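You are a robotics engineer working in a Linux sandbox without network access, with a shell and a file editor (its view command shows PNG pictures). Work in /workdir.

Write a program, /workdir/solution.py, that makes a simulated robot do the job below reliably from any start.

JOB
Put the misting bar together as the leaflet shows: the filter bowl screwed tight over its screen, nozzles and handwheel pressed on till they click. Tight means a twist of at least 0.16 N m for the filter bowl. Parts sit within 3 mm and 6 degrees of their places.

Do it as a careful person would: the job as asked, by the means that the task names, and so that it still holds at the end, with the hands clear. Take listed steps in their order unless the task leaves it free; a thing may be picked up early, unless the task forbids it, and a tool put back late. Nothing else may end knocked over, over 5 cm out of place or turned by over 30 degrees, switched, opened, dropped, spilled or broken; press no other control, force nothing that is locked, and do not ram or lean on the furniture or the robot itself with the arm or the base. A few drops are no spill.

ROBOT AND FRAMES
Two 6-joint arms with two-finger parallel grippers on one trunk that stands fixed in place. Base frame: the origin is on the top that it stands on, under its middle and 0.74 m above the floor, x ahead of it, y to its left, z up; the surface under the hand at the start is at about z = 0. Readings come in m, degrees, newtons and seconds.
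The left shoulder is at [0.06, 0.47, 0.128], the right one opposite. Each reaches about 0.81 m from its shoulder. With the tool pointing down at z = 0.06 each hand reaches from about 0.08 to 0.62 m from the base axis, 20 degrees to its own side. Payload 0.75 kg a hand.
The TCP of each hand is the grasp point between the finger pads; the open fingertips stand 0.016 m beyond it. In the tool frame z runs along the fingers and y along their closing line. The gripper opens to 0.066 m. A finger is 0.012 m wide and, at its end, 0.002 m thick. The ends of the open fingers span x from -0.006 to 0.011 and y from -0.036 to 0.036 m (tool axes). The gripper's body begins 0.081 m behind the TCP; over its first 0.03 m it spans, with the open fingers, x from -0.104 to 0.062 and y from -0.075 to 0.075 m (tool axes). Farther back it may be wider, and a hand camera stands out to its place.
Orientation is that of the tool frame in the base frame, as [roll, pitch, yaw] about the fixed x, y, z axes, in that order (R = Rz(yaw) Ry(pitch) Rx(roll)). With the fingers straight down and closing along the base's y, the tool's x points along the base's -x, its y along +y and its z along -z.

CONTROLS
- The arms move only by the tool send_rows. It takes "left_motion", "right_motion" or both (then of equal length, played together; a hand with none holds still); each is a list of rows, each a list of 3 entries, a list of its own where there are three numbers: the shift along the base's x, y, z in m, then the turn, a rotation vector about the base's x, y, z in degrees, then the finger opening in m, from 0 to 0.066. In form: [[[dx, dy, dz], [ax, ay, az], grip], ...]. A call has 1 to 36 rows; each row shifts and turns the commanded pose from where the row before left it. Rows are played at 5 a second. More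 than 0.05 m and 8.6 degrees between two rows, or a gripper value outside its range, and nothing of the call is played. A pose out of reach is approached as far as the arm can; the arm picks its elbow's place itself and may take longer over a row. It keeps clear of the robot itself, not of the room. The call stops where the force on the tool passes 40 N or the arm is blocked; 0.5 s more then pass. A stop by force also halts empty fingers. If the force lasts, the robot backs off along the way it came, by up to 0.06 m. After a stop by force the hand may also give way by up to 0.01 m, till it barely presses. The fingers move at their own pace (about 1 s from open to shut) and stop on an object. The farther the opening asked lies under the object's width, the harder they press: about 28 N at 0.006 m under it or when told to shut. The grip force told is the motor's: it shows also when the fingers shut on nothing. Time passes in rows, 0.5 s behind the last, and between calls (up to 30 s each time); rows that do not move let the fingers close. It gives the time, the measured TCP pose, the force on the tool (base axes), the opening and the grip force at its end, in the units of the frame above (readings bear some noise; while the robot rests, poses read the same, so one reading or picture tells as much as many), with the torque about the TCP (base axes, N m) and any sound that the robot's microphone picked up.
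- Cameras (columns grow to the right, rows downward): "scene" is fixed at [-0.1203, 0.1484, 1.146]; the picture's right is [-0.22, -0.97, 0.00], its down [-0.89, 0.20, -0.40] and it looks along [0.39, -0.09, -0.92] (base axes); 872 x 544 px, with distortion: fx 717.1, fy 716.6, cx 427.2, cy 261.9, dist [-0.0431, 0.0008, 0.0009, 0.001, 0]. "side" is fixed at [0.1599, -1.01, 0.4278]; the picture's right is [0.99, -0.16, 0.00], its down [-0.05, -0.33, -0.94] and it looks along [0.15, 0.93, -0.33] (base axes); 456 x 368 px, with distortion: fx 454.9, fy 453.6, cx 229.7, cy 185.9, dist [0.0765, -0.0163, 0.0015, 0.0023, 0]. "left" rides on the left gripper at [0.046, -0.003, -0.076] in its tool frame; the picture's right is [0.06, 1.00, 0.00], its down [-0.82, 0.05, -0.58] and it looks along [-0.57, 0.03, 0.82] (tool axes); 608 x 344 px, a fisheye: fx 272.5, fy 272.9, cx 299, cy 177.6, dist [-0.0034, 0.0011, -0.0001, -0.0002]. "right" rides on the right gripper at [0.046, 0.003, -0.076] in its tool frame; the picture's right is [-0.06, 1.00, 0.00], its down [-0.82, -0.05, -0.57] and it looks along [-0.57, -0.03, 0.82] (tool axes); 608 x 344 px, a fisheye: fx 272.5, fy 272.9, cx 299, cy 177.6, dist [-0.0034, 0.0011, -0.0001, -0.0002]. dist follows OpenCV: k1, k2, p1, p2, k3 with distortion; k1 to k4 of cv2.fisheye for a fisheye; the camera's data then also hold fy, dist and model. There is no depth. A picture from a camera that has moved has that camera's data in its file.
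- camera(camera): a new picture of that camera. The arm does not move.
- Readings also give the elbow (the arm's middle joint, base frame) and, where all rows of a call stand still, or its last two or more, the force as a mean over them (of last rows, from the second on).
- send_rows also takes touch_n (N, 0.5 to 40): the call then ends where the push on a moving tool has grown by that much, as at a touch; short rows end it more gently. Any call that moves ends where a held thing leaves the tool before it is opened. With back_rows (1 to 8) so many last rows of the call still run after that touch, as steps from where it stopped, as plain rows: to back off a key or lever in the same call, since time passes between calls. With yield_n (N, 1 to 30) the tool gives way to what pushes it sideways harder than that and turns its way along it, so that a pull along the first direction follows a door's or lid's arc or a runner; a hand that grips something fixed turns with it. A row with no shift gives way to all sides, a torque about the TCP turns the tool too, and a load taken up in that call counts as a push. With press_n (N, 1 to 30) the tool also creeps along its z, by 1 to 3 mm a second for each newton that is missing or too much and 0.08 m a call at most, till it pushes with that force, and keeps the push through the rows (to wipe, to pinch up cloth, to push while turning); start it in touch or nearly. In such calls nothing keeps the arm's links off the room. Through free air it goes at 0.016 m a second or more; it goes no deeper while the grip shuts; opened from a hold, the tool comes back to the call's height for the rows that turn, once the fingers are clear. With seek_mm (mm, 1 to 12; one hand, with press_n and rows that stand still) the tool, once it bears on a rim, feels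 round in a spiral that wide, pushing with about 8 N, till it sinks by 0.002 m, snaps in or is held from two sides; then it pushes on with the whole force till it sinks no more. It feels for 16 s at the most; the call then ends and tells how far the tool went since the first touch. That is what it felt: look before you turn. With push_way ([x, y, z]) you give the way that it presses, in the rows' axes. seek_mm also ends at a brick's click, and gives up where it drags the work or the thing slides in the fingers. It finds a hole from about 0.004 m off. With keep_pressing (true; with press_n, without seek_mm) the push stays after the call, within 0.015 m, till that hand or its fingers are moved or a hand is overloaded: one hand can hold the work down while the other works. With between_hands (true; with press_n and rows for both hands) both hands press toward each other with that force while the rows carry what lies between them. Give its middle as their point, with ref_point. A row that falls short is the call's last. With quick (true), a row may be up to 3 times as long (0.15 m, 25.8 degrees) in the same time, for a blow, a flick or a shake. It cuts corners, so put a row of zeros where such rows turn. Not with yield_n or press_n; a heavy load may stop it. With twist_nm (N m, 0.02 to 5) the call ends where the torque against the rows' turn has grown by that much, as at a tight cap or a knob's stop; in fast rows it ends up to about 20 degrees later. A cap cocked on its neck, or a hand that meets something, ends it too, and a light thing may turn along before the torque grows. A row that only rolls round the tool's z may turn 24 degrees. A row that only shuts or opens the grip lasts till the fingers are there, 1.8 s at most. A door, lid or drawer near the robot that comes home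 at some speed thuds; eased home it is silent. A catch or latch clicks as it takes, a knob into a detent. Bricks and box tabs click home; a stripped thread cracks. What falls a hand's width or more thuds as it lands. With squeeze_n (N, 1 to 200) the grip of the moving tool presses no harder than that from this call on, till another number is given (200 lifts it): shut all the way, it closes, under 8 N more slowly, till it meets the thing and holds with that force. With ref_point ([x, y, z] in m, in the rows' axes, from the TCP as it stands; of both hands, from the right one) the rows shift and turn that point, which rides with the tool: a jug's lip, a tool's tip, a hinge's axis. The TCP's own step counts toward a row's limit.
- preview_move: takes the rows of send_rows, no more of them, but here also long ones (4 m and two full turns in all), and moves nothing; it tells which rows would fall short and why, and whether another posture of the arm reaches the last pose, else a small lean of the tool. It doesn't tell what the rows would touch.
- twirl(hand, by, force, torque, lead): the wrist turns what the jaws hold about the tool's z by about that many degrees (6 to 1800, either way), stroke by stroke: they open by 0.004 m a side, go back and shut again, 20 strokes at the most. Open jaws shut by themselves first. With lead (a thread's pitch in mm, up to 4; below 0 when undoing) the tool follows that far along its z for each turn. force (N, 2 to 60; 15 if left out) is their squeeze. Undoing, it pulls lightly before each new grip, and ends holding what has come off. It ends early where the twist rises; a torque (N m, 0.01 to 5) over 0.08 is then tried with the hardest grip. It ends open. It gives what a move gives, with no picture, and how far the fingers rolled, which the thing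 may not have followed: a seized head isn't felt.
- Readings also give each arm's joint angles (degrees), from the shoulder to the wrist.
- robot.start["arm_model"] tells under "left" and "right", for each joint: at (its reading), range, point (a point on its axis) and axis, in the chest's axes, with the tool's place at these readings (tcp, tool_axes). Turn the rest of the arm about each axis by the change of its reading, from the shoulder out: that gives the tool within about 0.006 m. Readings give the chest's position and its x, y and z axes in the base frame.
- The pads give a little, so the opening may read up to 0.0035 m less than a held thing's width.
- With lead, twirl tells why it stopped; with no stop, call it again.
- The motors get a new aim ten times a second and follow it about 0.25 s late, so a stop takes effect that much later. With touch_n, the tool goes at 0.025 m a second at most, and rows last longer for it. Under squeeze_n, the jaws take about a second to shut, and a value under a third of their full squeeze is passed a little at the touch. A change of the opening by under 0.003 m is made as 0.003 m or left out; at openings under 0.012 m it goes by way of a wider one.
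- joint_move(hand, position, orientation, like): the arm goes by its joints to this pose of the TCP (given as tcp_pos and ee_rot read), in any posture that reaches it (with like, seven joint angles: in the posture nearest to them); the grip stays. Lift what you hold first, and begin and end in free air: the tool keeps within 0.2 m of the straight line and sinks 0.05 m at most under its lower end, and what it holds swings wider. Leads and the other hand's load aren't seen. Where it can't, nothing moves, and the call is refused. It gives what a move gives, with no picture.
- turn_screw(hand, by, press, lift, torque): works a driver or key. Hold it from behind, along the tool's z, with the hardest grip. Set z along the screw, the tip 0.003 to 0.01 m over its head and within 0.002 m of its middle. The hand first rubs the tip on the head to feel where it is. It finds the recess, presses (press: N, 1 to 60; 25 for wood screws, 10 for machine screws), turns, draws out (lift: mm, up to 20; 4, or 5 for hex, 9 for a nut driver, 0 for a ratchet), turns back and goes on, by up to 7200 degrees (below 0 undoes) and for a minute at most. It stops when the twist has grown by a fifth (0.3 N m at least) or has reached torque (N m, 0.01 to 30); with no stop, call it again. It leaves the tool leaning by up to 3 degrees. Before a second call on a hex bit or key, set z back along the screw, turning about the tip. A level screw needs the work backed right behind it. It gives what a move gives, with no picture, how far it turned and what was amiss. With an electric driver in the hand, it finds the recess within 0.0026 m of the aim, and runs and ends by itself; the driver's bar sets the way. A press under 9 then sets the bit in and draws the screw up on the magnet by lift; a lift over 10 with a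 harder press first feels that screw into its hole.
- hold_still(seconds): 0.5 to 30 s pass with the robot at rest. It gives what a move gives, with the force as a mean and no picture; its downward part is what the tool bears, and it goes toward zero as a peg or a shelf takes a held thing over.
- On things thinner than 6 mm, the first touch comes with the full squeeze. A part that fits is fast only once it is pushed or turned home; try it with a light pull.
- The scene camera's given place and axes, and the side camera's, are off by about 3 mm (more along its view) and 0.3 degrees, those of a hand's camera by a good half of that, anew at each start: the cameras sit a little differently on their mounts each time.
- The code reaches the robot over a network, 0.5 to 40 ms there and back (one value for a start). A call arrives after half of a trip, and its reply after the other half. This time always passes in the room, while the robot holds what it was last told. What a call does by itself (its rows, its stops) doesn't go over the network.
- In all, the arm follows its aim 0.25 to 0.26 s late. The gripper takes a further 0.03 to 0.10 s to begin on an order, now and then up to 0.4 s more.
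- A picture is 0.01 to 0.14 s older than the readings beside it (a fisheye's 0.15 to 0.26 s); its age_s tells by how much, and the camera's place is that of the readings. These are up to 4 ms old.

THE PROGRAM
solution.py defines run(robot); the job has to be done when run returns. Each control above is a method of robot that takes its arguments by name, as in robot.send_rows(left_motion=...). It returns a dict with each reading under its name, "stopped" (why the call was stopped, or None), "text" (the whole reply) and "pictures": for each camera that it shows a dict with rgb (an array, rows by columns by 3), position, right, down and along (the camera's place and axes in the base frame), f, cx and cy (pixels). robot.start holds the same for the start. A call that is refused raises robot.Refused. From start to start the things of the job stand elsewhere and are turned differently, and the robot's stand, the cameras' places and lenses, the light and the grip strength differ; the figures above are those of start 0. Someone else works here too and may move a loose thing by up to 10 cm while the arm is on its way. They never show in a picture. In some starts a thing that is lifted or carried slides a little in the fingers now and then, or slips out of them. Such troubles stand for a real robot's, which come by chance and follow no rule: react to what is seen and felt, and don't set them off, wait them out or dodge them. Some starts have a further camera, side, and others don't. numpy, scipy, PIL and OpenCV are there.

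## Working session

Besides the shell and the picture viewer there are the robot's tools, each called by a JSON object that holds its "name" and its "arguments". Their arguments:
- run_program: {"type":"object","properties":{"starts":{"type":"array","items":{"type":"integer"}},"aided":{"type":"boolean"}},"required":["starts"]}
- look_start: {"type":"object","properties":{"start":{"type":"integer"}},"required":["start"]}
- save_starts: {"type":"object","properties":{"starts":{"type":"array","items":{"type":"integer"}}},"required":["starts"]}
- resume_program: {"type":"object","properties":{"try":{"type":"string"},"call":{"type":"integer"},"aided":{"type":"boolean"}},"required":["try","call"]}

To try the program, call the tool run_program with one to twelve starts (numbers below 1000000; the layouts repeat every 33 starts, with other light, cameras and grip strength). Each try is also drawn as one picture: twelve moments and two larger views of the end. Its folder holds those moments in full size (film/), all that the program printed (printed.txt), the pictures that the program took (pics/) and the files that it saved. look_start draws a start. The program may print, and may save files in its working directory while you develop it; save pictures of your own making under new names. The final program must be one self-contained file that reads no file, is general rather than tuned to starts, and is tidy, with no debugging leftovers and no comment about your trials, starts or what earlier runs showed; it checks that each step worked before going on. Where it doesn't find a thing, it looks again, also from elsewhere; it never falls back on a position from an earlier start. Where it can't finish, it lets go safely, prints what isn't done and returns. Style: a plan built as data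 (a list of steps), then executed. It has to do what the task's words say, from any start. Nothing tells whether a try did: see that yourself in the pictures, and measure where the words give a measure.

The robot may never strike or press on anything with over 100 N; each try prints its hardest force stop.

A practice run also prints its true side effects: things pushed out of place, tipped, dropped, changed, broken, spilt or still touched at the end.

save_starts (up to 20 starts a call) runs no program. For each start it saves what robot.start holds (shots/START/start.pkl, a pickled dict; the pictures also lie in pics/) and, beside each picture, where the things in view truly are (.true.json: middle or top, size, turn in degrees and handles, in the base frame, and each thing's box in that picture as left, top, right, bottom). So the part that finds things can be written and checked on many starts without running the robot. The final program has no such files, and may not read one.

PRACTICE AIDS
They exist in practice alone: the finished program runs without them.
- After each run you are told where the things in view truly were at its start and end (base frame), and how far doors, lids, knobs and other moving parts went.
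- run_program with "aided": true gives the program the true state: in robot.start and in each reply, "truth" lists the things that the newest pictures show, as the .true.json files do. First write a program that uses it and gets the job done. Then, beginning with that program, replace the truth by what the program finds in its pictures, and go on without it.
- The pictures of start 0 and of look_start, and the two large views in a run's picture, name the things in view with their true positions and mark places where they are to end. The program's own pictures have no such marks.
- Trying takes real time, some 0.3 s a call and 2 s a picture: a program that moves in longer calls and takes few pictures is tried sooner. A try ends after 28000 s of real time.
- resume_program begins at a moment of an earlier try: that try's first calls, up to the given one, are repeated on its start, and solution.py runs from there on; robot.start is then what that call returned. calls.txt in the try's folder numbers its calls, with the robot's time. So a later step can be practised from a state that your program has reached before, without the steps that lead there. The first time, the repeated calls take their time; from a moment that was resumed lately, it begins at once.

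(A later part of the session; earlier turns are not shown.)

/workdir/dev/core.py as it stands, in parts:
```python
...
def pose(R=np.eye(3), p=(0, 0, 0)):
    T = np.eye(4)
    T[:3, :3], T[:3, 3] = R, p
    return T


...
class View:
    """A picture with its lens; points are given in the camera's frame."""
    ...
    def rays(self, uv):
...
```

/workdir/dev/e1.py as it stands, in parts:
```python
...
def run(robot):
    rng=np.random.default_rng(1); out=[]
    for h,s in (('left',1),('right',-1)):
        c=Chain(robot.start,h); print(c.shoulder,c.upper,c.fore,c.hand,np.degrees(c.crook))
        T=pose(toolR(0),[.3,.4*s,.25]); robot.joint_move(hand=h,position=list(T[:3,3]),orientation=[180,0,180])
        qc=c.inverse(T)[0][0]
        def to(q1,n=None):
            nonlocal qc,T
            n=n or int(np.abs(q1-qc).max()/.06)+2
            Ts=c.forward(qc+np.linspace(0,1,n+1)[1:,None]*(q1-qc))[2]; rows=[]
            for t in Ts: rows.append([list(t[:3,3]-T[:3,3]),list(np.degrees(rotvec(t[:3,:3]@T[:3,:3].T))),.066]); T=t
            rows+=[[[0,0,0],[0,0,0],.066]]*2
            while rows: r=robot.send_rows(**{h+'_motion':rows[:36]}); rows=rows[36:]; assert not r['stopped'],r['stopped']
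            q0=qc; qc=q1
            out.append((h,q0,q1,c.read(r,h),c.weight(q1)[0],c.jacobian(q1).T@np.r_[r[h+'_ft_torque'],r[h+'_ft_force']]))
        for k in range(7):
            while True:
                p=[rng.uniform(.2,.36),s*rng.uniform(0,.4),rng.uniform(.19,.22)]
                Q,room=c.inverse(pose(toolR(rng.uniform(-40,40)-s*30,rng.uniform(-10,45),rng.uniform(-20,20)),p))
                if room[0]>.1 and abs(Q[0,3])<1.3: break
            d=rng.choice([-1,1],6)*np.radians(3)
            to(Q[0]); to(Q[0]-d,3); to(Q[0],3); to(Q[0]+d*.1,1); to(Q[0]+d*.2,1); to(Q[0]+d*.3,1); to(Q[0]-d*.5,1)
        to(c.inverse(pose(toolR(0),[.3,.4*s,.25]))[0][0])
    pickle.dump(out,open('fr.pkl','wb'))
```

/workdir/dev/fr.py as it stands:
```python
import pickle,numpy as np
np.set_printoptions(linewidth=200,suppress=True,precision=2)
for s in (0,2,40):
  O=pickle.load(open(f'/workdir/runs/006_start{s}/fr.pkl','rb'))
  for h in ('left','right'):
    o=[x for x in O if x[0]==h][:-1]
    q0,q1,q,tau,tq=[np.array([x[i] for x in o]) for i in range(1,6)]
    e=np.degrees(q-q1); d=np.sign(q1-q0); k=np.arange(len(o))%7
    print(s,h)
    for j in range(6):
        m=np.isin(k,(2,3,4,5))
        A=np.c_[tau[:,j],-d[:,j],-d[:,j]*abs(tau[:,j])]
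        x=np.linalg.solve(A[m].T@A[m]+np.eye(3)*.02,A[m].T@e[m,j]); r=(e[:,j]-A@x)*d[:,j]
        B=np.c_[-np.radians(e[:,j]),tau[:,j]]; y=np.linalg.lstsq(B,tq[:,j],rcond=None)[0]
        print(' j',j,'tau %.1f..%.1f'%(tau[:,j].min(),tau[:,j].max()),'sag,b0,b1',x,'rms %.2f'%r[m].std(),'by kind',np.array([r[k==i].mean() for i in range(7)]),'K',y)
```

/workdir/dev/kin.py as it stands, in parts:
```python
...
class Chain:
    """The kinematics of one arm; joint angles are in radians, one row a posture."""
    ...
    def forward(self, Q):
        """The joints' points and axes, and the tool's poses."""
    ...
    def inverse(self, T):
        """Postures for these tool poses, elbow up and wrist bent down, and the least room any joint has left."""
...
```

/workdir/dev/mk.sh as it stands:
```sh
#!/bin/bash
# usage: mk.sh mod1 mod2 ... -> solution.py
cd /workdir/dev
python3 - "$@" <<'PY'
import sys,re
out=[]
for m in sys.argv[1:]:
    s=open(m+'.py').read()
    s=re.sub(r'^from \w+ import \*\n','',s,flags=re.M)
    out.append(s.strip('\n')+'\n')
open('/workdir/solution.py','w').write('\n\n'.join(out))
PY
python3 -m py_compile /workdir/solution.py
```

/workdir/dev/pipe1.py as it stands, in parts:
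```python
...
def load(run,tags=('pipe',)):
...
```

```bash
cd /workdir; cat dev/truths.txt | head -80; python3 -c "
import pickle
s=pickle.load(open('shots/0/start.pkl','rb'))
print(s.keys()); print(s['arm_model']); print(s['text'])
"
```

```text
0 ['scene', 'right', 'left', 'side'] [-0.1203  0.1484  1.146 ] 717.1 (544, 872, 3) [0.3955, 0.4688, 0.2549] [0.3121, -0.3786, 0.2611]
     misting pipe [0.309, 0.015, 0.04] [0.365, 0.09, 0.08] -86.0 0 [0.0, 0.08]
     black riser [0.435, -0.237, 0.053] [0.017, 0.017, 0.09] -90.0 0 [0.008, 0.098]
     black riser [0.435, -0.289, 0.053] [0.017, 0.017, 0.09] -90.0 0 [0.008, 0.098]
     black riser [0.435, -0.341, 0.053] [0.017, 0.017, 0.09] -90.0 0 [0.008, 0.098]
     black riser [0.435, -0.393, 0.053] [0.017, 0.017, 0.09] -90.0 0 [0.008, 0.098]
     filter screen [0.43, 0.265, 0.037] [0.026, 0.026, 0.058] -90.0 0 [0.008, 0.066]
     orange mist nozzle [0.168, -0.244, 0.01] [0.02, 0.02, 0.03] 127.0 90 [0.0, 0.02]
     orange mist nozzle [0.501, -0.48, 0.01] [0.02, 0.02, 0.03] 104.0 92 [-0.005, 0.024]
     orange mist nozzle [0.407, -0.138, 0.01] [0.02, 0.02, 0.03] 46.0 90 [0.0, 0.02]
     orange mist nozzle [0.243, -0.244, 0.01] [0.02, 0.02, 0.03] 162.0 90 [0.0, 0.02]
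     filter bowl [0.43, 0.36, 0.04] [0.044, 0.044, 0.063] 180.0 0 [0.008, 0.071]
     red handwheel [0.331, 0.402, 0.022] [0.04, 0.04, 0.027] 57.0 0 [0.008, 0.035]
     seed cloth [0.326, -0.501, 0.024] None None None None
     parts board [0.39, -0.315, 0.012] [0.22, 0.2, 0.024] -90.0 0 [0.0, 0.024]
     parts board [0.39, 0.33, 0.004] [0.22, 0.2, 0.008] -90.0 0 [0.0, 0.008]
1 ['scene', 'right', 'left', 'side'] [0.2665 0.1439 1.1229] 491.6 (544, 872, 3) [0.3946, 0.4717, 0.2024] [0.2891, -0.3031, 0.3298]
     misting pipe [0.279, -0.005, 0.04] [0.365, 0.09, 0.08] -92.0 0 [0.0, 0.08]
     black riser [0.385, -0.237, 0.053] [0.017, 0.017, 0.09] -90.0 0 [0.008, 0.098]
     black riser [0.385, -0.289, 0.053] [0.017, 0.017, 0.09] -90.0 0 [0.008, 0.098]
     black riser [0.385, -0.341, 0.053] [0.017, 0.017, 0.09] -90.0 0 [0.008, 0.098]
     black riser [0.385, -0.393, 0.053] [0.017, 0.017, 0.09] -90.0 0 [0.008, 0.098]
     filter screen [0.36, 0.265, 0.037] [0.026, 0.026, 0.058] -84.0 0 [0.008, 0.066]
     orange mist nozzle [0.453, -0.25, 0.013] [0.02, 0.02, 0.03] -18.0 115 [-0.003, 0.029]
     orange mist nozzle [0.243, -0.268, 0.018] [0.02, 0.02, 0.03] -122.0 90 [0.008, 0.028]
     orange mist nozzle [0.404, -0.146, 0.01] [0.02, 0.02, 0.03] 111.0 90 [0.0, 0.02]
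     orange mist nozzle [0.213, -0.417, 0.01] [0.02, 0.02, 0.03] -156.0 92 [-0.005, 0.024]
     filter bowl [0.35, 0.36, 0.04] [0.044, 0.044, 0.063] -174.0 0 [0.008, 0.071]
     red handwheel [0.238, 0.279, 0.022] [0.04, 0.04, 0.027] -161.0 0 [0.008, 0.035]
     parts board [0.314, 0.326, 0.004] [0.22, 0.2, 0.008] -84.0 0 [0.0, 0.008]
     parts board [0.34, -0.315, 0.012] [0.22, 0.2, 0.024] -90.0 0 [0.0, 0.024]
     seed cloth [0.277, -0.5, 0.024] None None None None
2 ['scene', 'right', 'left', 'side'] [-0.0089  0.0534  1.0929] 647.3 (544, 872, 3) [0.3959, 0.4687, 0.2679] [0.2639, -0.3801, 0.274]
     misting pipe [0.246, 0.004, 0.04] [0.365, 0.09, 0.08] -91.0 0 [0.0, 0.08]
     black riser [0.404, -0.249, 0.053] [0.017, 0.017, 0.09] -92.0 0 [0.008, 0.098]
     black riser [0.402, -0.301, 0.053] [0.017, 0.017, 0.09] -92.0 0 [0.008, 0.098]
     black riser [0.4, -0.353, 0.053] [0.017, 0.017, 0.09] -92.0 0 [0.008, 0.098]
     black riser [0.397, -0.405, 0.053] [0.017, 0.017, 0.09] -92.0 0 [0.008, 0.098]
     filter screen [0.371, 0.275, 0.037] [0.026, 0.026, 0.058] -88.0 0 [0.008, 0.066]
     orange mist nozzle [0.309, -0.408, 0.018] [0.02, 0.02, 0.03] -70.0 90 [0.008, 0.028]
     orange mist nozzle [0.195, -0.251, 0.01] [0.02, 0.02, 0.03] 56.0 90 [0.0, 0.02]
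     orange mist nozzle [0.352, -0.074, 0.01] [0.02, 0.02, 0.03] 146.0 90 [0.0, 0.02]
     orange mist nozzle [0.455, -0.335, 0.018] [0.02, 0.02, 0.03] -76.0 90 [0.008, 0.028]
     filter bowl [0.369, 0.37, 0.04] [0.044, 0.044, 0.063] -178.0 0 [0.008, 0.071]
     red handwheel [0.285, 0.251, 0.022] [0.04, 0.04, 0.027] 165.0 0 [0.008, 0.035]
     seed cloth [0.277, -0.5, 0.024] None None None None
     parts board [0.356, -0.325, 0.012] [0.22, 0.2, 0.024] -92.0 0 [0.0, 0.024]
     parts board [0.33, 0.339, 0.004] [0.22, 0.2, 0.008] -88.0 0 [0.0, 0.008]
3 ['scene', 'right', 'left', 'side'] [ 0.4722 -0.0562  1.1558] 593.2 (544, 872, 3) [0.3943, 0.4682, 0.2021] [0.3241, -0.3691, 0.3282]
     misting pipe [0.247, 0.008, 0.04] [0.365, 0.09, 0.08] -105.0 0 [0.0, 0.08]
     black riser [0.385, -0.237, 0.053] [0.017, 0.017, 0.09] -90.0 0 [0.008, 0.098]
     black riser [0.385, -0.289, 0.053] [0.017, 0.017, 0.09] -90.0 0 [0.008, 0.098]
     black riser [0.385, -0.341, 0.053] [0.017, 0.017, 0.09] -90.0 0 [0.008, 0.098]
     black riser [0.385, -0.393, 0.053] [0.017, 0.017, 0.09] -90.0 0 [0.008, 0.098]
     filter screen [0.362, 0.269, 0.037] [0.026, 0.026, 0.058] -94.0 0 [0.008, 0.066]
     orange mist nozzle [0.565, -0.265, 0.01] [0.02, 0.02, 0.03] 158.0 90 [0.0, 0.02]
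     orange mist nozzle [0.477, -0.451, 0.01] [0.02, 0.02, 0.03] -166.0 90 [0.0, 0.02]
     orange mist nozzle [0.308, -0.432, 0.012] [0.02, 0.02, 0.03] -152.0 79 [-0.003, 0.027]
     orange mist nozzle [0.163, -0.303, 0.01] [0.02, 0.02, 0.03] 98.0 90 [0.0, 0.02]
     filter bowl [0.368, 0.364, 0.04] [0.044, 0.044, 0.063] 176.0 0 [0.008, 0.071]
     red handwheel [0.19, 0.234, 0.014] [0.04, 0.04, 0.027] 91.0 0 [0.0, 0.027]
     parts board [0.326, 0.336, 0.004] [0.22, 0.2, 0.008] -94.0 0 [0.0, 0.008]
     parts board [0.34, -0.315, 0.012] [0.22, 0.2, 0.024] -90.0 0 [0.0, 0.024]
     seed cloth [0.276, -0.501, 0.024] None None None None
4 ['scene', 'right', 'left', 'side'] [-0.0473 -0.0864  1.1198] 546.7 (544, 872, 3) [0.3943, 0.4714, 0.2019] [0.3296, -0.4128, 0.3227]
     misting pipe [0.24, 0.009, 0.04] [0.365, 0.09, 0.08] -82.0 0 [0.0, 0.08]
     black riser [0.41, -0.242, 0.053] [0.017, 0.017, 0.09] -91.0 0 [0.008, 0.098]
     black riser [0.408, -0.294, 0.053] [0.017, 0.017, 0.09] -91.0 0 [0.008, 0.098]
     black riser [0.407, -0.346, 0.053] [0.017, 0.017, 0.09] -91.0 0 [0.008, 0.098]
     black riser [0.406, -0.398, 0.053] [0.017, 0.017, 0.09] -91.0 0 [0.008, 0.098]
     filter screen [0.343, 0.266, 0.037] [0.026, 0.026, 0.058] -97.0 0 [0.008, 0.066]
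     orange mist nozzle [0.13, -0.345, 0.01] [0.02, 0.02, 0.03] -112.0 90 [0.0, 0.02]
     orange mist nozzle [0.462, -0.318, 0.018] [0.02, 0.02, 0.03] -1.0 90 [0.008, 0.028]
     orange mist nozzle [0.342, -0.075, 0.01] [0.02, 0.02, 0.03] 131.0 90 [0.0, 0.02]
     orange mist nozzle [0.37, -0.174, 0.01] [0.02, 0.02, 0.03] 34.0 90 [0.0, 0.02]
     filter bowl [0.354, 0.361, 0.04] [0.044, 0.044, 0.063] 173.0 0 [0.008, 0.071]
     red handwheel [0.389, 0.43, 0.022] [0.04, 0.04, 0.027] 159.0 0 [0.008, 0.035]
     parts board [0.311, 0.336, 0.004] [0.22, 0.2, 0.008] -97.0 0 [0.0, 0.008]
     seed cloth [0.276, -0.501, 0.024] None None None None
     parts board [0.363, -0.319, 0.012] [0.22, 0.2, 0.024] -91.0 0 [0.0, 0.024]
dict_keys(['stopped', 'text', 'time_s', 'left_tcp_pos', 'left_ee_rot', 'left_ft_force', 'left_ft_torque', 'left_opening', 'left_grasp_force', 'left_joint angles', 'left_elbow', 'right_tcp_pos', 'right_ee_rot', 'right_ft_force', 'right_ft_torque', 'right_opening', 'right_grasp_force', 'right_joint angles', 'right_elbow', 'chest position', 'chest axes', 'pictures', 'arm_model'])
{'left': {'at': [0.22, -3.63, 0.0, 89.19, -0.16, 95.65, -0.03], 'range': [[-175.0, 175.0], [-104.0, 70.0], [0.0, 0.0], [2.0, 178.0], [-175.0, 175.0], [-105.0, 126.0], [-175.0, 175.0]], 'point': [[0.06, 0.47, -0.048], [0.06, 0.47, 0.0], [0.06, 0.47, 0.0], [0.1004, 0.4698, 0.3032], [0.2998, 0.4691, 0.3187], [0.3995, 0.4687, 0.3265], [0.3973, 0.469, 0.2217]], 'axis': [[0.0, 0.0, -1.0], [0.0038, 1.0, 0.0], [0.0, 0.0, 0.0], [0.0038, 1.0, 0.0], [-0.997, 0.0038, -0.0775], [0.0036, 1.0, 0.0029], [0.021, -0.0029, 0.9998]], 'slides': [False, False, False, False, False, False, False], 'tcp': [0.3954, 0.4693, 0.1268], 'tool_axes': [[-0.9998, 0.0032, 0.0203], [0.0033, 1.0, 0.0029], [-0.0202, 0.0029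, -0.9998]]}, 'right': {'at': [20.05, -16.21, 0.0, 100.83, -0.12, 96.44, 19.96], 'range': [[-175.0, 175.0], [-104.0, 70.0], [0.0, 0.0], [2.0, 178.0], [-175.0, 175.0], [-105.0, 126.0], [-175.0, 175.0]], 'point': [[0.06, -0.47, -0.048], [0.06, -0.47, 0.0], [0.06, -0.47, 0.0], [0.0351, -0.4791, 0.3047], [0.2221, -0.4108, 0.3235], [0.3156, -0.3767, 0.3329], [0.3139, -0.3776, 0.2281]], 'axis': [[0.0, 0.0, 1.0], [-0.3428, 0.9394, 0.0], [0.0, 0.0, 0.0], [-0.3428, 0.9394, 0.0], [0.9353, 0.3413, 0.0937], [-0.3426, 0.9395, -0.0021], [-0.0167, -0.0083, -0.9998]], 'slides': [False, False, False, False, False, False, False], 'tcp': [0.3124, -0.3784, 0.1331], 'tool_axes': [[-0.9999, -0.0004, 0.0159], [-0.0006, 1.0, -0.0083], [-0.0159, -0.0083, -0.9998]]}}
time_s: 0.0
left_tcp_pos: [0.3955, 0.4688, 0.2549]
left_ee_rot: [179.8, -1.2, 179.8]
left_ft_force: [-0.6, 0.2, -0.3]
left_ft_torque: [0.0, 0.03, -0.03]
left_opening: 0.0661
left_grasp_force: 0.0
left_joint angles: [0.2, -3.6, 0.0, 89.2, -0.2, 95.7, 0.0]
left_elbow: [0.101, 0.4699, 0.431]
right_tcp_pos: [0.3121, -0.3786, 0.2611]
right_ee_rot: [-179.5, -0.9, -180.0]
right_ft_force: [-0.1, 0.7, -0.4]
right_ft_torque: [-0.02, 0.02, -0.03]
right_opening: 0.0661
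right_grasp_force: 0.0
right_joint angles: [20.0, -16.2, 0.0, 100.8, -0.1, 96.4, 20.0]
right_elbow: [0.0349, -0.4789, 0.4331]
chest position: [0.0, 0.0002, 0.128]
chest axes: [[1.0, -0.0004, 0.0], [0.0004, 1.0, 0.0], [0.0, 0.0, 1.0]]
```

```bash
cd /workdir/dev; cat > /tmp/q.py <<'E'
from kin import *
import pickle
def toolR(yaw=0,pitch=0,roll=0): return Rotation.from_euler('ZYX',[yaw,-pitch,roll],degrees=True).as_matrix()@np.diag([-1.,1,-1])
s=pickle.load(open('../shots/0/start.pkl','rb')); c=Chain(s,'left'); rng=np.random.default_rng(1)
Qs=[]
for k in range(2):
    while True:
        p=[rng.uniform(.2,.36),rng.uniform(0,.4),rng.uniform(.19,.22)]
        Q,room=c.inverse(pose(toolR(rng.uniform(-40,40)-30,rng.uniform(-10,45),rng.uniform(-20,20)),p))
        if room[0]>.1 and abs(Q[0,3])<1.3: break
    d=rng.choice([-1,1],6); Qs.append(Q[0]); print(np.degrees(Q[0]).round(),c.forward(Q)[0][0].round(3))
n=int(np.abs(Qs[1]-Qs[0]).max()/.06)+2; print(n)
for k in (9,10,11,12): print(c.forward(Qs[0]+(Qs[1]-Qs[0])*k/n)[0][0,2].round(3))
E
PYTHONPATH=. python3 /tmp/q.py; python3 - <<'E'
import pickle,numpy as np
for i in range(33):
    s=pickle.load(open(f'/workdir/shots/{i}/start.pkl','rb')); print(i,s['left_elbow'],s['right_elbow'],s['left_tcp_pos'],s['right_tcp_pos'],list(s['pictures']))
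E
```

```text
0 [0.101, 0.4699, 0.431] [0.0349, -0.4789, 0.4331] [0.3955, 0.4688, 0.2549] [0.3121, -0.3786, 0.2611] ['scene', 'right', 'left', 'side']
1 [0.1001, 0.4701, 0.431] [0.0632, -0.4678, 0.4339] [0.3946, 0.4717, 0.2024] [0.2891, -0.3031, 0.3298] ['scene', 'right', 'left', 'side']
2 [0.1019, 0.4699, 0.431] [-0.004, -0.4981, 0.4259] [0.3959, 0.4687, 0.2679] [0.2639, -0.3801, 0.274] ['scene', 'right', 'left', 'side']
3 [0.1002, 0.4699, 0.4311] [0.062, -0.4689, 0.434] [0.3943, 0.4682, 0.2021] [0.3241, -0.3691, 0.3282] ['scene', 'right', 'left', 'side']
4 [0.1, 0.4699, 0.4309] [0.0529, -0.4721, 0.4339] [0.3943, 0.4714, 0.2019] [0.3296, -0.4128, 0.3227] ['scene', 'right', 'left', 'side']
5 [0.1621, 0.2651, 0.3311] [0.0621, -0.4687, 0.434] [0.2869, 0.0147, 0.2241] [0.3294, -0.3508, 0.2813] ['scene', 'right', 'left', 'side']
6 [0.1, 0.4699, 0.431] [0.065, -0.4671, 0.4341] [0.3942, 0.4691, 0.2015] [0.3036, -0.3367, 0.352] ['scene', 'right', 'left', 'side']
7 [0.0991, 0.4701, 0.4309] [0.0171, -0.48, 0.431] [0.3953, 0.4693, 0.2436] [0.3054, -0.4165, 0.2503] ['scene', 'right', 'left', 'side']
8 [0.1989, 0.263, 0.305] [0.093, -0.445, 0.431] [0.3505, 0.0389, 0.225] [0.3133, -0.2784, 0.338] ['scene', 'right', 'left', 'side']
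9 [0.1, 0.4698, 0.431] [0.0499, -0.4711, 0.434] [0.3946, 0.4694, 0.2018] [0.3216, -0.4292, 0.3457] ['scene', 'right', 'left', 'side']
10 [0.189, 0.284, 0.3341] [0.0962, -0.448, 0.431] [0.3484, 0.0522, 0.2245] [0.3447, -0.2924, 0.2739] ['scene', 'right', 'left', 'side']
11 [0.101, 0.47, 0.4311] [0.0439, -0.4749, 0.4329] [0.3955, 0.4678, 0.2561] [0.3263, -0.3916, 0.2629] ['scene', 'right', 'left', 'side']
12 [0.1001, 0.4699, 0.4311] [0.0709, -0.4688, 0.4341] [0.3945, 0.4682, 0.202] [0.3508, -0.4302, 0.3241] ['scene', 'right', 'left', 'side']
13 [0.1611, 0.2689, 0.3362] [0.0738, -0.4599, 0.4332] [0.2871, 0.0171, 0.2249] [0.2952, -0.297, 0.3454] ['scene', 'right', 'left', 'side']
14 [0.1, 0.4701, 0.431] [0.0382, -0.4691, 0.433] [0.3948, 0.4698, 0.2021] [0.3121, -0.4822, 0.3444] ['scene', 'right', 'left', 'side']
15 [0.1002, 0.4702, 0.4312] [0.0229, -0.4781, 0.4321] [0.3943, 0.4693, 0.2015] [0.2977, -0.4209, 0.3272] ['scene', 'right', 'left', 'side']
16 [0.105, 0.47, 0.4309] [-0.0019, -0.4811, 0.4269] [0.396, 0.4686, 0.2841] [0.283, -0.4308, 0.2915] ['scene', 'right', 'left', 'side']
17 [0.0999, 0.47, 0.431] [0.0471, -0.4789, 0.4328] [0.3938, 0.4718, 0.2013] [0.2682, -0.3218, 0.3523] ['scene', 'right', 'left', 'side']
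18 [0.1, 0.47, 0.4311] [0.0539, -0.4739, 0.4341] [0.3942, 0.4721, 0.2017] [0.2783, -0.3135, 0.3432] ['scene', 'right', 'left', 'side']
19 [0.1, 0.4701, 0.4311] [0.1291, -0.4611, 0.4261] [0.3947, 0.4689, 0.2437] [0.4214, -0.4253, 0.2507] ['scene', 'right', 'left', 'side']
20 [0.099, 0.4699, 0.431] [0.055, -0.4701, 0.4338] [0.3943, 0.47, 0.202] [0.3357, -0.4768, 0.3279] ['scene', 'right', 'left', 'side']
21 [0.1001, 0.4699, 0.4312] [0.041, -0.477, 0.4331] [0.394, 0.4697, 0.2018] [0.3053, -0.38, 0.3277] ['scene', 'right', 'left', 'side']
22 [0.1002, 0.47, 0.4312] [0.0242, -0.47, 0.4319] [0.395, 0.4698, 0.2451] [0.3196, -0.4724, 0.2517] ['scene', 'right', 'left', 'side']
23 [0.1778, 0.3061, 0.358] [0.0952, -0.4429, 0.4309] [0.3449, 0.0721, 0.2249] [0.3224, -0.2669, 0.298] ['scene', 'right', 'left', 'side']
24 [0.192, 0.278, 0.3261] [0.0949, -0.453, 0.431] [0.3491, 0.0478, 0.2248] [0.3572, -0.3299, 0.2913] ['scene', 'right', 'left', 'side']
25 [0.1001, 0.47, 0.4311] [0.0688, -0.4642, 0.4339] [0.3944, 0.4691, 0.2017] [0.2885, -0.3036, 0.3516] ['scene', 'right', 'left', 'side']
26 [0.1002, 0.4702, 0.431] [0.0681, -0.464, 0.434] [0.3945, 0.4694, 0.2022] [0.2913, -0.3013, 0.3414] ['scene', 'right', 'left', 'side']
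27 [0.0999, 0.4701, 0.4309] [0.014, -0.4878, 0.43] [0.3944, 0.4684, 0.2016] [0.2654, -0.3881, 0.3516] ['scene', 'right', 'left', 'side']
28 [0.1641, 0.26, 0.3241] [0.1049, -0.4601, 0.43] [0.2877, 0.0107, 0.2248] [0.3882, -0.4001, 0.2896] ['scene', 'right', 'left', 'side']
29 [0.174, 0.235, 0.2867] [0.084, -0.4511, 0.432] [0.2881, -0.0021, 0.2255] [0.311, -0.281, 0.3186] ['scene', 'right', 'left', 'side']
30 [0.1029, 0.4702, 0.431] [0.003, -0.483, 0.4279] [0.396, 0.471, 0.2766] [0.287, -0.4194, 0.2827] ['scene', 'right', 'left', 'side']
31 [0.106, 0.47, 0.4308] [0.0761, -0.4581, 0.4331] [0.3964, 0.4699, 0.2878] [0.3067, -0.2836, 0.2943] ['scene', 'right', 'left', 'side']
32 [0.107, 0.4699, 0.4301] [0.0199, -0.486, 0.4308] [0.396, 0.4682, 0.2943] [0.2868, -0.3773, 0.301] ['scene', 'right', 'left', 'side']Traceback (most recent call last):
  File "/tmp/q.py", line 1, in <module>
    from kin import *
  File "/workdir/dev/kin.py", line 1, in <module>
    from core import *
  File "/workdir/dev/core.py", line 1, in <module>
    import cv2
ModuleNotFoundError: No module named 'cv2'
```

```bash
cd /workdir; python3 - <<'E'
import cv2,numpy as np
ims=[cv2.resize(cv2.imread(f'shots/{i}/pics/000_scene.png'),None,fx=.6,fy=.6,interpolation=cv2.INTER_AREA) for i in (1,3,4,5,6,8,10,11,12)]
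cv2.imwrite('dev/a.png',np.vstack([np.hstack(ims[k:k+3]) for k in (0,3,6)]))
E
```

```text
(no output)
```

View /workdir/dev/a.png

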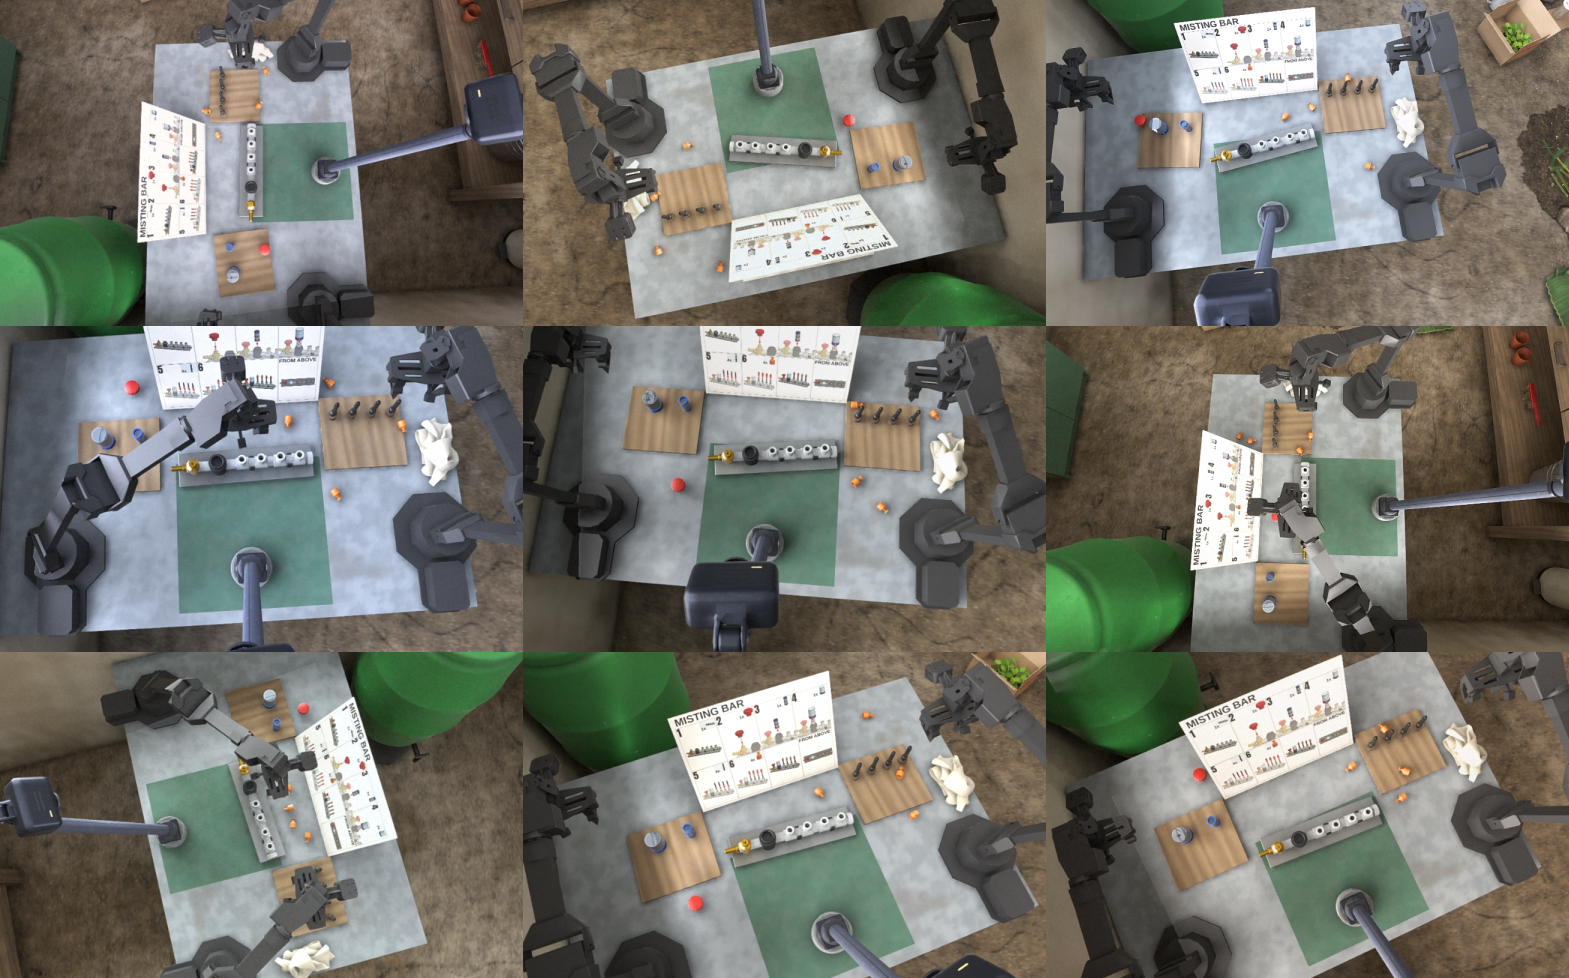

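```bash
cd /workdir/dev; cp /tmp/q.py q.py; python3 q.py; cat > q.py <<'E'
from tools import *
s=pickle.load(open('../shots/3/start.pkl','rb')); v=View(s['pictures']['scene'])
def ground(v,uv,z=0):
    D=v.rays(np.array(uv,float))@v.given[:3,:3].T; e=v.given[:3,3]; return e+D*((z-e[2])/D[...,2])[...,None]
print(ground(v,[[(1006-523)/.6,238/.6],[(637-523)/.6,318/.6],[(937-523)/.6,18/.6],[(593-523)/.6,88/.6]]))
s=pickle.load(open('../shots/4/start.pkl','rb')); v=View(s['pictures']['scene'])
print(ground(v,[[(1084-1046)/.6,280/.6],[(1088-1046)/.6,62/.6],[(1410-1046)/.6,25/.6],[(1443-1046)/.6,235/.6]]))
E
python3 q.py
```

```text
[ 23. -28. 123.  -1.  77.  28.] [[ 0.06   0.47   0.128]
 [ 0.06   0.47   0.128]
 [-0.019  0.503  0.422]
 [ 0.256  0.388  0.392]
 [ 0.256  0.388  0.392]
 [ 0.256  0.388  0.392]]
[ 41. -49. 139.  11.  58.  -8.] [[ 0.06   0.47   0.128]
 [ 0.06   0.47   0.128]
 [-0.082  0.593  0.369]
 [ 0.145  0.396  0.371]
 [ 0.145  0.396  0.371]
 [ 0.145  0.396  0.371]]
12
[-0.072  0.568  0.386]
[-0.076  0.576  0.381]
[-0.079  0.585  0.375]
[-0.082  0.593  0.369]
[[ 0.6703423   0.64946125  0.        ]
 [ 0.6727531  -0.5469667   0.        ]
 [-0.12340263  0.64649704  0.        ]
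 [-0.10467581 -0.60044397  0.        ]]
[[-0.12897004  0.65346112  0.        ]
 [ 0.66698573  0.6522708   0.        ]
 [ 0.66351213 -0.59601577  0.        ]
 [-0.12923137 -0.55106978  0.        ]]
```

```bash
cd /workdir/dev
sed -i 's/if room\[0\]>.1 and abs(Q\[0,3\])<1.3: break/if room[0]>.1 and abs(Q[0,3])<1.3 and Q[0,1]>-.3: break/; s/p=\[rng.uniform(.2,.36),s\*rng.uniform(0,.4),rng.uniform(.19,.22)\]/p=[rng.uniform(.2,.36),s*rng.uniform(-.05,.4),rng.uniform(.17,.21)]/' e1.py; ./mk.sh core kin e1; sed -i 's/006_start/007_start/' fr.py
```

```text
(no output)
```

{"name": "run_program", "arguments": {"starts": [0,2,40]}}

```text
start 0: the program crashed; ended at 23 s after 15 calls; force stops 0; side effects: none; picture: runs/007_start0/film.png
truly, at the start (base frame, m): misting pipe middle [0.309, 0.015, 0.04], turned -86.0 degrees; black riser middle [0.435, -0.237, 0.053], turned -90.0 degrees; black riser middle [0.435, -0.289, 0.053], turned -90.0 degrees; black riser middle [0.435, -0.341, 0.053], turned -90.0 degrees; black riser middle [0.435, -0.393, 0.053], turned -90.0 degrees; filter screen middle [0.43, 0.265, 0.037], turned -90.0 degrees; orange mist nozzle middle [0.168, -0.244, 0.01], turned 127.0 degrees; orange mist nozzle middle [0.501, -0.48, 0.01], turned 104.0 degrees; orange mist nozzle middle [0.407, -0.138, 0.01], turned 46.0 degrees; orange mist nozzle middle [0.243, -0.244, 0.01], turned 162.0 degrees; filter bowl middle [0.43, 0.36, 0.04], turned 180.0 degrees; red handwheel middle [0.331, 0.402, 0.022], turned 57.0 degrees; seed cloth middle [0.326, -0.501, 0.024], its own corners [[0.227, -0.481, 0.014], [0.301, -0.509, 0.001], [0.419, -0.518, 0.001], [0.319, -0.46, 0.038]], 14% lying open; parts board middle [0.39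, -0.315, 0.012], turned -90.0 degrees; parts board middle [0.39, 0.33, 0.004], turned -90.0 degrees
truly, at the end (base frame, m): misting pipe middle [0.309, 0.015, 0.04], turned -86.0 degrees; black riser middle [0.435, -0.237, 0.053], turned -90.0 degrees; black riser middle [0.435, -0.289, 0.053], turned -90.0 degrees; black riser middle [0.435, -0.341, 0.053], turned -90.0 degrees; black riser middle [0.435, -0.393, 0.053], turned -90.0 degrees; filter screen middle [0.43, 0.265, 0.037], turned -90.0 degrees; orange mist nozzle middle [0.168, -0.244, 0.01], turned 127.0 degrees; orange mist nozzle middle [0.501, -0.48, 0.01], turned 104.0 degrees; orange mist nozzle middle [0.407, -0.138, 0.01], turned 46.0 degrees; orange mist nozzle middle [0.243, -0.244, 0.01], turned 162.0 degrees; filter bowl middle [0.43, 0.36, 0.04], turned 180.0 degrees; red handwheel middle [0.331, 0.402, 0.022], turned 57.0 degrees; seed cloth middle [0.326, -0.501, 0.024], its own corners [[0.227, -0.481, 0.014], [0.301, -0.509, 0.001], [0.419, -0.518, 0.001], [0.319, -0.46, 0.038]], 14% lying open; parts board middle [0.39, -0.315, 0.012], turned -90.0 degrees; leaflet middle [0.58, 0.005, 0.133], turned -90.0 degrees; parts board middle [0.39, 0.33, 0.004], turned -90.0 degrees
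[0.06  0.47  0.128] 0.3058797803059235 0.30000818322172484 0.199742984858042 11.219779415836825
Traceback (most recent call last):
  File "solution.py", line 314, in run
    to(Q[0]); to(Q[0]-d,3); to(Q[0],3); to(Q[0]+d*.1,1); to(Q[0]+d*.2,1); to(Q[0]+d*.3,1); to(Q[0]-d*.5,1)
                                                                                           ~~^^^^^^^^^^^^^
  File "solution.py", line 305, in to
    while rows: r=robot.send_rows(**{h+'_motion':rows[:36]}); rows=rows[36:]; assert not r['stopped'],r['stopped']
                  ~~~~~~~~~~~~~~~^^^^^^^^^^^^^^^^^^^^^^^^^^^
Refused: row 1 steps farther than a row can; nothing moved

start 2: the program crashed; ended at 24 s after 15 calls; force stops 0; side effects: none; picture: runs/007_start2/film.png
truly, at the start (base frame, m): misting pipe middle [0.246, 0.004, 0.04], turned -91.0 degrees; black riser middle [0.404, -0.249, 0.053], turned -92.0 degrees; black riser middle [0.402, -0.301, 0.053], turned -92.0 degrees; black riser middle [0.4, -0.353, 0.053], turned -92.0 degrees; black riser middle [0.397, -0.405, 0.053], turned -92.0 degrees; filter screen middle [0.371, 0.275, 0.037], turned -88.0 degrees; orange mist nozzle middle [0.309, -0.408, 0.018], turned -70.0 degrees; orange mist nozzle middle [0.195, -0.251, 0.01], turned 56.0 degrees; orange mist nozzle middle [0.352, -0.074, 0.01], turned 146.0 degrees; orange mist nozzle middle [0.455, -0.335, 0.018], turned -76.0 degrees; filter bowl middle [0.369, 0.37, 0.04], turned -178.0 degrees; red handwheel middle [0.285, 0.251, 0.022], turned 165.0 degrees; seed cloth middle [0.277, -0.5, 0.024], its own corners [[0.178, -0.481, 0.014], [0.252, -0.509, 0.001], [0.369, -0.518, 0.001], [0.269, -0.46, 0.038]], 14% lying open; parts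 board middle [0.356, -0.325, 0.012], turned -92.0 degrees; parts board middle [0.33, 0.339, 0.004], turned -88.0 degrees
truly, at the end (base frame, m): misting pipe middle [0.246, 0.004, 0.04], turned -91.0 degrees; black riser middle [0.404, -0.249, 0.053], turned -92.0 degrees; black riser middle [0.402, -0.301, 0.053], turned -92.0 degrees; black riser middle [0.4, -0.353, 0.053], turned -92.0 degrees; black riser middle [0.397, -0.405, 0.053], turned -92.0 degrees; filter screen middle [0.371, 0.275, 0.037], turned -88.0 degrees; orange mist nozzle middle [0.309, -0.408, 0.018], turned -70.0 degrees; orange mist nozzle middle [0.195, -0.251, 0.01], turned 56.0 degrees; orange mist nozzle middle [0.352, -0.074, 0.01], turned 146.0 degrees; orange mist nozzle middle [0.455, -0.335, 0.018], turned -76.0 degrees; filter bowl middle [0.369, 0.37, 0.04], turned -178.0 degrees; red handwheel middle [0.285, 0.251, 0.022], turned 165.0 degrees; seed cloth middle [0.277, -0.5, 0.024], its own corners [[0.178, -0.481, 0.014], [0.252, -0.509, 0.001], [0.369, -0.518, 0.001], [0.269, -0.46, 0.038]], 14% lying open; leaflet middle [0.548, 0.019, 0.133], turned -92.0 degrees; parts board middle [0.356, -0.325, 0.012], turned -92.0 degrees; parts board middle [0.33, 0.339, 0.004], turned -88.0 degrees
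[0.06  0.47  0.128] 0.30589710688399785 0.3000322316018731 0.19973847901693856 11.231790425760572
Traceback (most recent call last):
  File "solution.py", line 314, in run
    to(Q[0]); to(Q[0]-d,3); to(Q[0],3); to(Q[0]+d*.1,1); to(Q[0]+d*.2,1); to(Q[0]+d*.3,1); to(Q[0]-d*.5,1)
                                                                                           ~~^^^^^^^^^^^^^
  File "solution.py", line 305, in to
    while rows: r=robot.send_rows(**{h+'_motion':rows[:36]}); rows=rows[36:]; assert not r['stopped'],r['stopped']
                  ~~~~~~~~~~~~~~~^^^^^^^^^^^^^^^^^^^^^^^^^^^
Refused: row 1 steps farther than a row can; nothing moved

start 40: the program crashed; ended at 24 s after 15 calls; force stops 0; side effects: none; picture: runs/007_start40/film.png
truly, at the start (base frame, m): misting pipe middle [0.257, 0.016, 0.04], turned -89.0 degrees; black riser middle [0.385, -0.237, 0.053], turned -90.0 degrees; black riser middle [0.385, -0.289, 0.053], turned -90.0 degrees; black riser middle [0.385, -0.341, 0.053], turned -90.0 degrees; black riser middle [0.385, -0.393, 0.053], turned -90.0 degrees; filter screen middle [0.372, 0.274, 0.037], turned -92.0 degrees; orange mist nozzle middle [0.509, -0.424, 0.01], turned -130.0 degrees; orange mist nozzle middle [0.355, -0.074, 0.01], turned 74.0 degrees; orange mist nozzle middle [0.537, -0.256, 0.01], turned 32.0 degrees; orange mist nozzle middle [0.133, -0.259, 0.01], turned -55.0 degrees; filter bowl middle [0.376, 0.369, 0.04], turned 178.0 degrees; red handwheel middle [0.35, 0.115, 0.014], turned -77.0 degrees; seed cloth middle [0.277, -0.5, 0.024], its own corners [[0.178, -0.481, 0.014], [0.252, -0.509, 0.001], [0.369, -0.518, 0.001], [0.269, -0.46, 0.038]], 14% lying open; parts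 board middle [0.34, -0.315, 0.012], turned -90.0 degrees; parts board middle [0.335, 0.34, 0.004], turned -92.0 degrees
truly, at the end (base frame, m): misting pipe middle [0.257, 0.016, 0.04], turned -89.0 degrees; black riser middle [0.385, -0.237, 0.053], turned -90.0 degrees; black riser middle [0.385, -0.289, 0.053], turned -90.0 degrees; black riser middle [0.385, -0.341, 0.053], turned -90.0 degrees; black riser middle [0.385, -0.393, 0.053], turned -90.0 degrees; filter screen middle [0.372, 0.274, 0.037], turned -92.0 degrees; orange mist nozzle middle [0.509, -0.424, 0.01], turned -130.0 degrees; orange mist nozzle middle [0.355, -0.074, 0.01], turned 74.0 degrees; orange mist nozzle middle [0.537, -0.256, 0.01], turned 32.0 degrees; orange mist nozzle middle [0.133, -0.259, 0.01], turned -55.0 degrees; filter bowl middle [0.376, 0.369, 0.04], turned 178.0 degrees; red handwheel middle [0.35, 0.115, 0.014], turned -77.0 degrees; leaflet middle [0.53, 0.005, 0.133], turned -90.0 degrees; seed cloth middle [0.277, -0.5, 0.024], its own corners [[0.178, -0.481, 0.014], [0.252, -0.509, 0.001], [0.369, -0.518, 0.001], [0.269, -0.46, 0.038]], 14% lying open; parts board middle [0.34, -0.315, 0.012], turned -90.0 degrees; parts board middle [0.335, 0.34, 0.004], turned -92.0 degrees
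[0.06  0.47  0.128] 0.30591743984284386 0.2999598306440381 0.1997404565930498 11.239122805466511
Traceback (most recent call last):
  File "solution.py", line 314, in run
    to(Q[0]); to(Q[0]-d,3); to(Q[0],3); to(Q[0]+d*.1,1); to(Q[0]+d*.2,1); to(Q[0]+d*.3,1); to(Q[0]-d*.5,1)
                                                                                           ~~^^^^^^^^^^^^^
  File "solution.py", line 305, in to
    while rows: r=robot.send_rows(**{h+'_motion':rows[:36]}); rows=rows[36:]; assert not r['stopped'],r['stopped']
                  ~~~~~~~~~~~~~~~^^^^^^^^^^^^^^^^^^^^^^^^^^^
Refused: row 1 steps farther than a row can; nothing moved
```

```bash
cd /workdir/dev; sed -i 's/n=n or int(np.abs(q1-qc).max()\/.06)+2/n=max(n or 2,int(np.abs(q1-qc).sum()\/.13)+1)/' e1.py; ./mk.sh core kin e1; sed -i 's/007_start/008_start/' fr.py; grep -n "n=max" e1.py
```

```text
12:            n=max(n or 2,int(np.abs(q1-qc).sum()/.13)+1)
```

{"name": "run_program", "arguments": {"starts": [0,2,40]}}

```text
start 0: the program ran to its end; ended at 211 s after 105 calls; force stops 0; side effects: none; picture: runs/008_start0/film.png
truly, at the start (base frame, m): misting pipe middle [0.309, 0.015, 0.04], turned -86.0 degrees; black riser middle [0.435, -0.237, 0.053], turned -90.0 degrees; black riser middle [0.435, -0.289, 0.053], turned -90.0 degrees; black riser middle [0.435, -0.341, 0.053], turned -90.0 degrees; black riser middle [0.435, -0.393, 0.053], turned -90.0 degrees; filter screen middle [0.43, 0.265, 0.037], turned -90.0 degrees; orange mist nozzle middle [0.168, -0.244, 0.01], turned 127.0 degrees; orange mist nozzle middle [0.501, -0.48, 0.01], turned 104.0 degrees; orange mist nozzle middle [0.407, -0.138, 0.01], turned 46.0 degrees; orange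 mist nozzle middle [0.243, -0.244, 0.01], turned 162.0 degrees; filter bowl middle [0.43, 0.36, 0.04], turned 180.0 degrees; red handwheel middle [0.331, 0.402, 0.022], turned 57.0 degrees; seed cloth middle [0.326, -0.501, 0.024], its own corners [[0.227, -0.481, 0.014], [0.301, -0.509, 0.001], [0.419, -0.518, 0.001], [0.319, -0.46, 0.038]], 14% lying open; parts board middle [0.39, -0.315, 0.012], turned -90.0 degrees; parts board middle [0.39, 0.33, 0.004], turned -90.0 degrees
truly, at the end (base frame, m): misting pipe middle [0.309, 0.015, 0.04], turned -86.0 degrees; black riser middle [0.435, -0.237, 0.053], turned -90.0 degrees; black riser middle [0.435, -0.289, 0.053], turned -90.0 degrees; black riser middle [0.435, -0.341, 0.053], turned -90.0 degrees; black riser middle [0.435, -0.393, 0.053], turned -90.0 degrees; filter screen middle [0.43, 0.265, 0.037], turned -90.0 degrees; orange mist nozzle middle [0.168, -0.244, 0.01], turned 127.0 degrees; orange mist nozzle middle [0.501, -0.48, 0.01], turned 104.0 degrees; orange mist nozzle middle [0.407, -0.138, 0.01], turned 46.0 degrees; orange mist nozzle middle [0.243, -0.244, 0.01], turned 162.0 degrees; filter bowl middle [0.43, 0.36, 0.04], turned 180.0 degrees; red handwheel middle [0.331, 0.402, 0.022], turned 57.0 degrees; seed cloth middle [0.326, -0.501, 0.024], its own corners [[0.227, -0.481, 0.014], [0.301, -0.509, 0.001], [0.419, -0.518, 0.001], [0.319, -0.46, 0.038]], 14% lying open; parts board middle [0.39, 0.33, 0.004], turned -90.0 degrees; parts board middle [0.39, -0.315, 0.012], turned -90.0 degrees
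[0.06  0.47  0.128] 0.3058797803059235 0.30000818322172484 0.199742984858042 11.219779415836825
[ 0.06  -0.47   0.128] 0.3058511239148878 0.2999354097134915 0.1998328551565032 11.23744160902968

start 2: the program ran to its end; ended at 212 s after 105 calls; force stops 0; side effects: none; picture: runs/008_start2/film.png
truly, at the start (base frame, m): misting pipe middle [0.246, 0.004, 0.04], turned -91.0 degrees; black riser middle [0.404, -0.249, 0.053], turned -92.0 degrees; black riser middle [0.402, -0.301, 0.053], turned -92.0 degrees; black riser middle [0.4, -0.353, 0.053], turned -92.0 degrees; black riser middle [0.397, -0.405, 0.053], turned -92.0 degrees; filter screen middle [0.371, 0.275, 0.037], turned -88.0 degrees; orange mist nozzle middle [0.309, -0.408, 0.018], turned -70.0 degrees; orange mist nozzle middle [0.195, -0.251, 0.01], turned 56.0 degrees; orange mist nozzle middle [0.352, -0.074, 0.01], turned 146.0 degrees; orange mist nozzle middle [0.455, -0.335, 0.018], turned -76.0 degrees; filter bowl middle [0.369, 0.37, 0.04], turned -178.0 degrees; red handwheel middle [0.285, 0.251, 0.022], turned 165.0 degrees; seed cloth middle [0.277, -0.5, 0.024], its own corners [[0.178, -0.481, 0.014], [0.252, -0.509, 0.001], [0.369, -0.518, 0.001], [0.269, -0.46, 0.038]], 14% lying open; parts board middle [0.356, -0.325, 0.012], turned -92.0 degrees; parts board middle [0.33, 0.339, 0.004], turned -88.0 degrees
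truly, at the end (base frame, m): misting pipe middle [0.246, 0.004, 0.04], turned -91.0 degrees; black riser middle [0.404, -0.249, 0.053], turned -92.0 degrees; black riser middle [0.402, -0.301, 0.053], turned -92.0 degrees; black riser middle [0.4, -0.353, 0.053], turned -92.0 degrees; black riser middle [0.397, -0.405, 0.053], turned -92.0 degrees; filter screen middle [0.371, 0.275, 0.037], turned -88.0 degrees; orange mist nozzle middle [0.309, -0.408, 0.018], turned -70.0 degrees; orange mist nozzle middle [0.195, -0.251, 0.01], turned 56.0 degrees; orange mist nozzle middle [0.352, -0.074, 0.01], turned 146.0 degrees; orange mist nozzle middle [0.455, -0.335, 0.018], turned -76.0 degrees; filter bowl middle [0.369, 0.37, 0.04], turned -178.0 degrees; red handwheel middle [0.285, 0.251, 0.022], turned 165.0 degrees; seed cloth middle [0.277, -0.5, 0.024], its own corners [[0.178, -0.481, 0.014], [0.252, -0.509, 0.001], [0.369, -0.518, 0.001], [0.269, -0.46, 0.038]], 14% lying open; parts board middle [0.33, 0.339, 0.004], turned -88.0 degrees; parts board middle [0.356, -0.325, 0.012], turned -92.0 degrees
[0.06  0.47  0.128] 0.30589710688399785 0.3000322316018731 0.19973847901693856 11.231790425760572
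[ 0.06  -0.47   0.128] 0.3058976462805819 0.3000606771971296 0.19983805943813607 11.229494800290226

start 40: the program ran to its end; ended at 215 s after 105 calls; force stops 0; side effects: none; picture: runs/008_start40/film.png
truly, at the start (base frame, m): misting pipe middle [0.257, 0.016, 0.04], turned -89.0 degrees; black riser middle [0.385, -0.237, 0.053], turned -90.0 degrees; black riser middle [0.385, -0.289, 0.053], turned -90.0 degrees; black riser middle [0.385, -0.341, 0.053], turned -90.0 degrees; black riser middle [0.385, -0.393, 0.053], turned -90.0 degrees; filter screen middle [0.372, 0.274, 0.037], turned -92.0 degrees; orange mist nozzle middle [0.509, -0.424, 0.01], turned -130.0 degrees; orange mist nozzle middle [0.355, -0.074, 0.01], turned 74.0 degrees; orange mist nozzle middle [0.537, -0.256, 0.01], turned 32.0 degrees; orange mist nozzle middle [0.133, -0.259, 0.01], turned -55.0 degrees; filter bowl middle [0.376, 0.369, 0.04], turned 178.0 degrees; red handwheel middle [0.35, 0.115, 0.014], turned -77.0 degrees; seed cloth middle [0.277, -0.5, 0.024], its own corners [[0.178, -0.481, 0.014], [0.252, -0.509, 0.001], [0.369, -0.518, 0.001], [0.269, -0.46, 0.038]], 14% lying open; parts board middle [0.34, -0.315, 0.012], turned -90.0 degrees; parts board middle [0.335, 0.34, 0.004], turned -92.0 degrees
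truly, at the end (base frame, m): misting pipe middle [0.257, 0.016, 0.04], turned -89.0 degrees; black riser middle [0.385, -0.237, 0.053], turned -90.0 degrees; black riser middle [0.385, -0.289, 0.053], turned -90.0 degrees; black riser middle [0.385, -0.341, 0.053], turned -90.0 degrees; black riser middle [0.385, -0.393, 0.053], turned -90.0 degrees; filter screen middle [0.372, 0.274, 0.037], turned -92.0 degrees; orange mist nozzle middle [0.509, -0.424, 0.01], turned -130.0 degrees; orange mist nozzle middle [0.355, -0.074, 0.01], turned 74.0 degrees; orange mist nozzle middle [0.537, -0.256, 0.01], turned 32.0 degrees; orange mist nozzle middle [0.133, -0.259, 0.01], turned -55.0 degrees; filter bowl middle [0.376, 0.369, 0.04], turned 178.0 degrees; red handwheel middle [0.35, 0.115, 0.014], turned -77.0 degrees; seed cloth middle [0.277, -0.5, 0.024], its own corners [[0.178, -0.481, 0.014], [0.252, -0.509, 0.001], [0.369, -0.518, 0.001], [0.269, -0.46, 0.038]], 14% lying open; parts board middle [0.335, 0.34, 0.004], turned -92.0 degrees; parts board middle [0.34, -0.315, 0.012], turned -90.0 degrees
[0.06  0.47  0.128] 0.30591743984284386 0.2999598306440381 0.1997404565930498 11.239122805466511
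[ 0.06  -0.47   0.128] 0.30591542948991635 0.29999751665638835 0.19973489930405253 11.22321187943712
```

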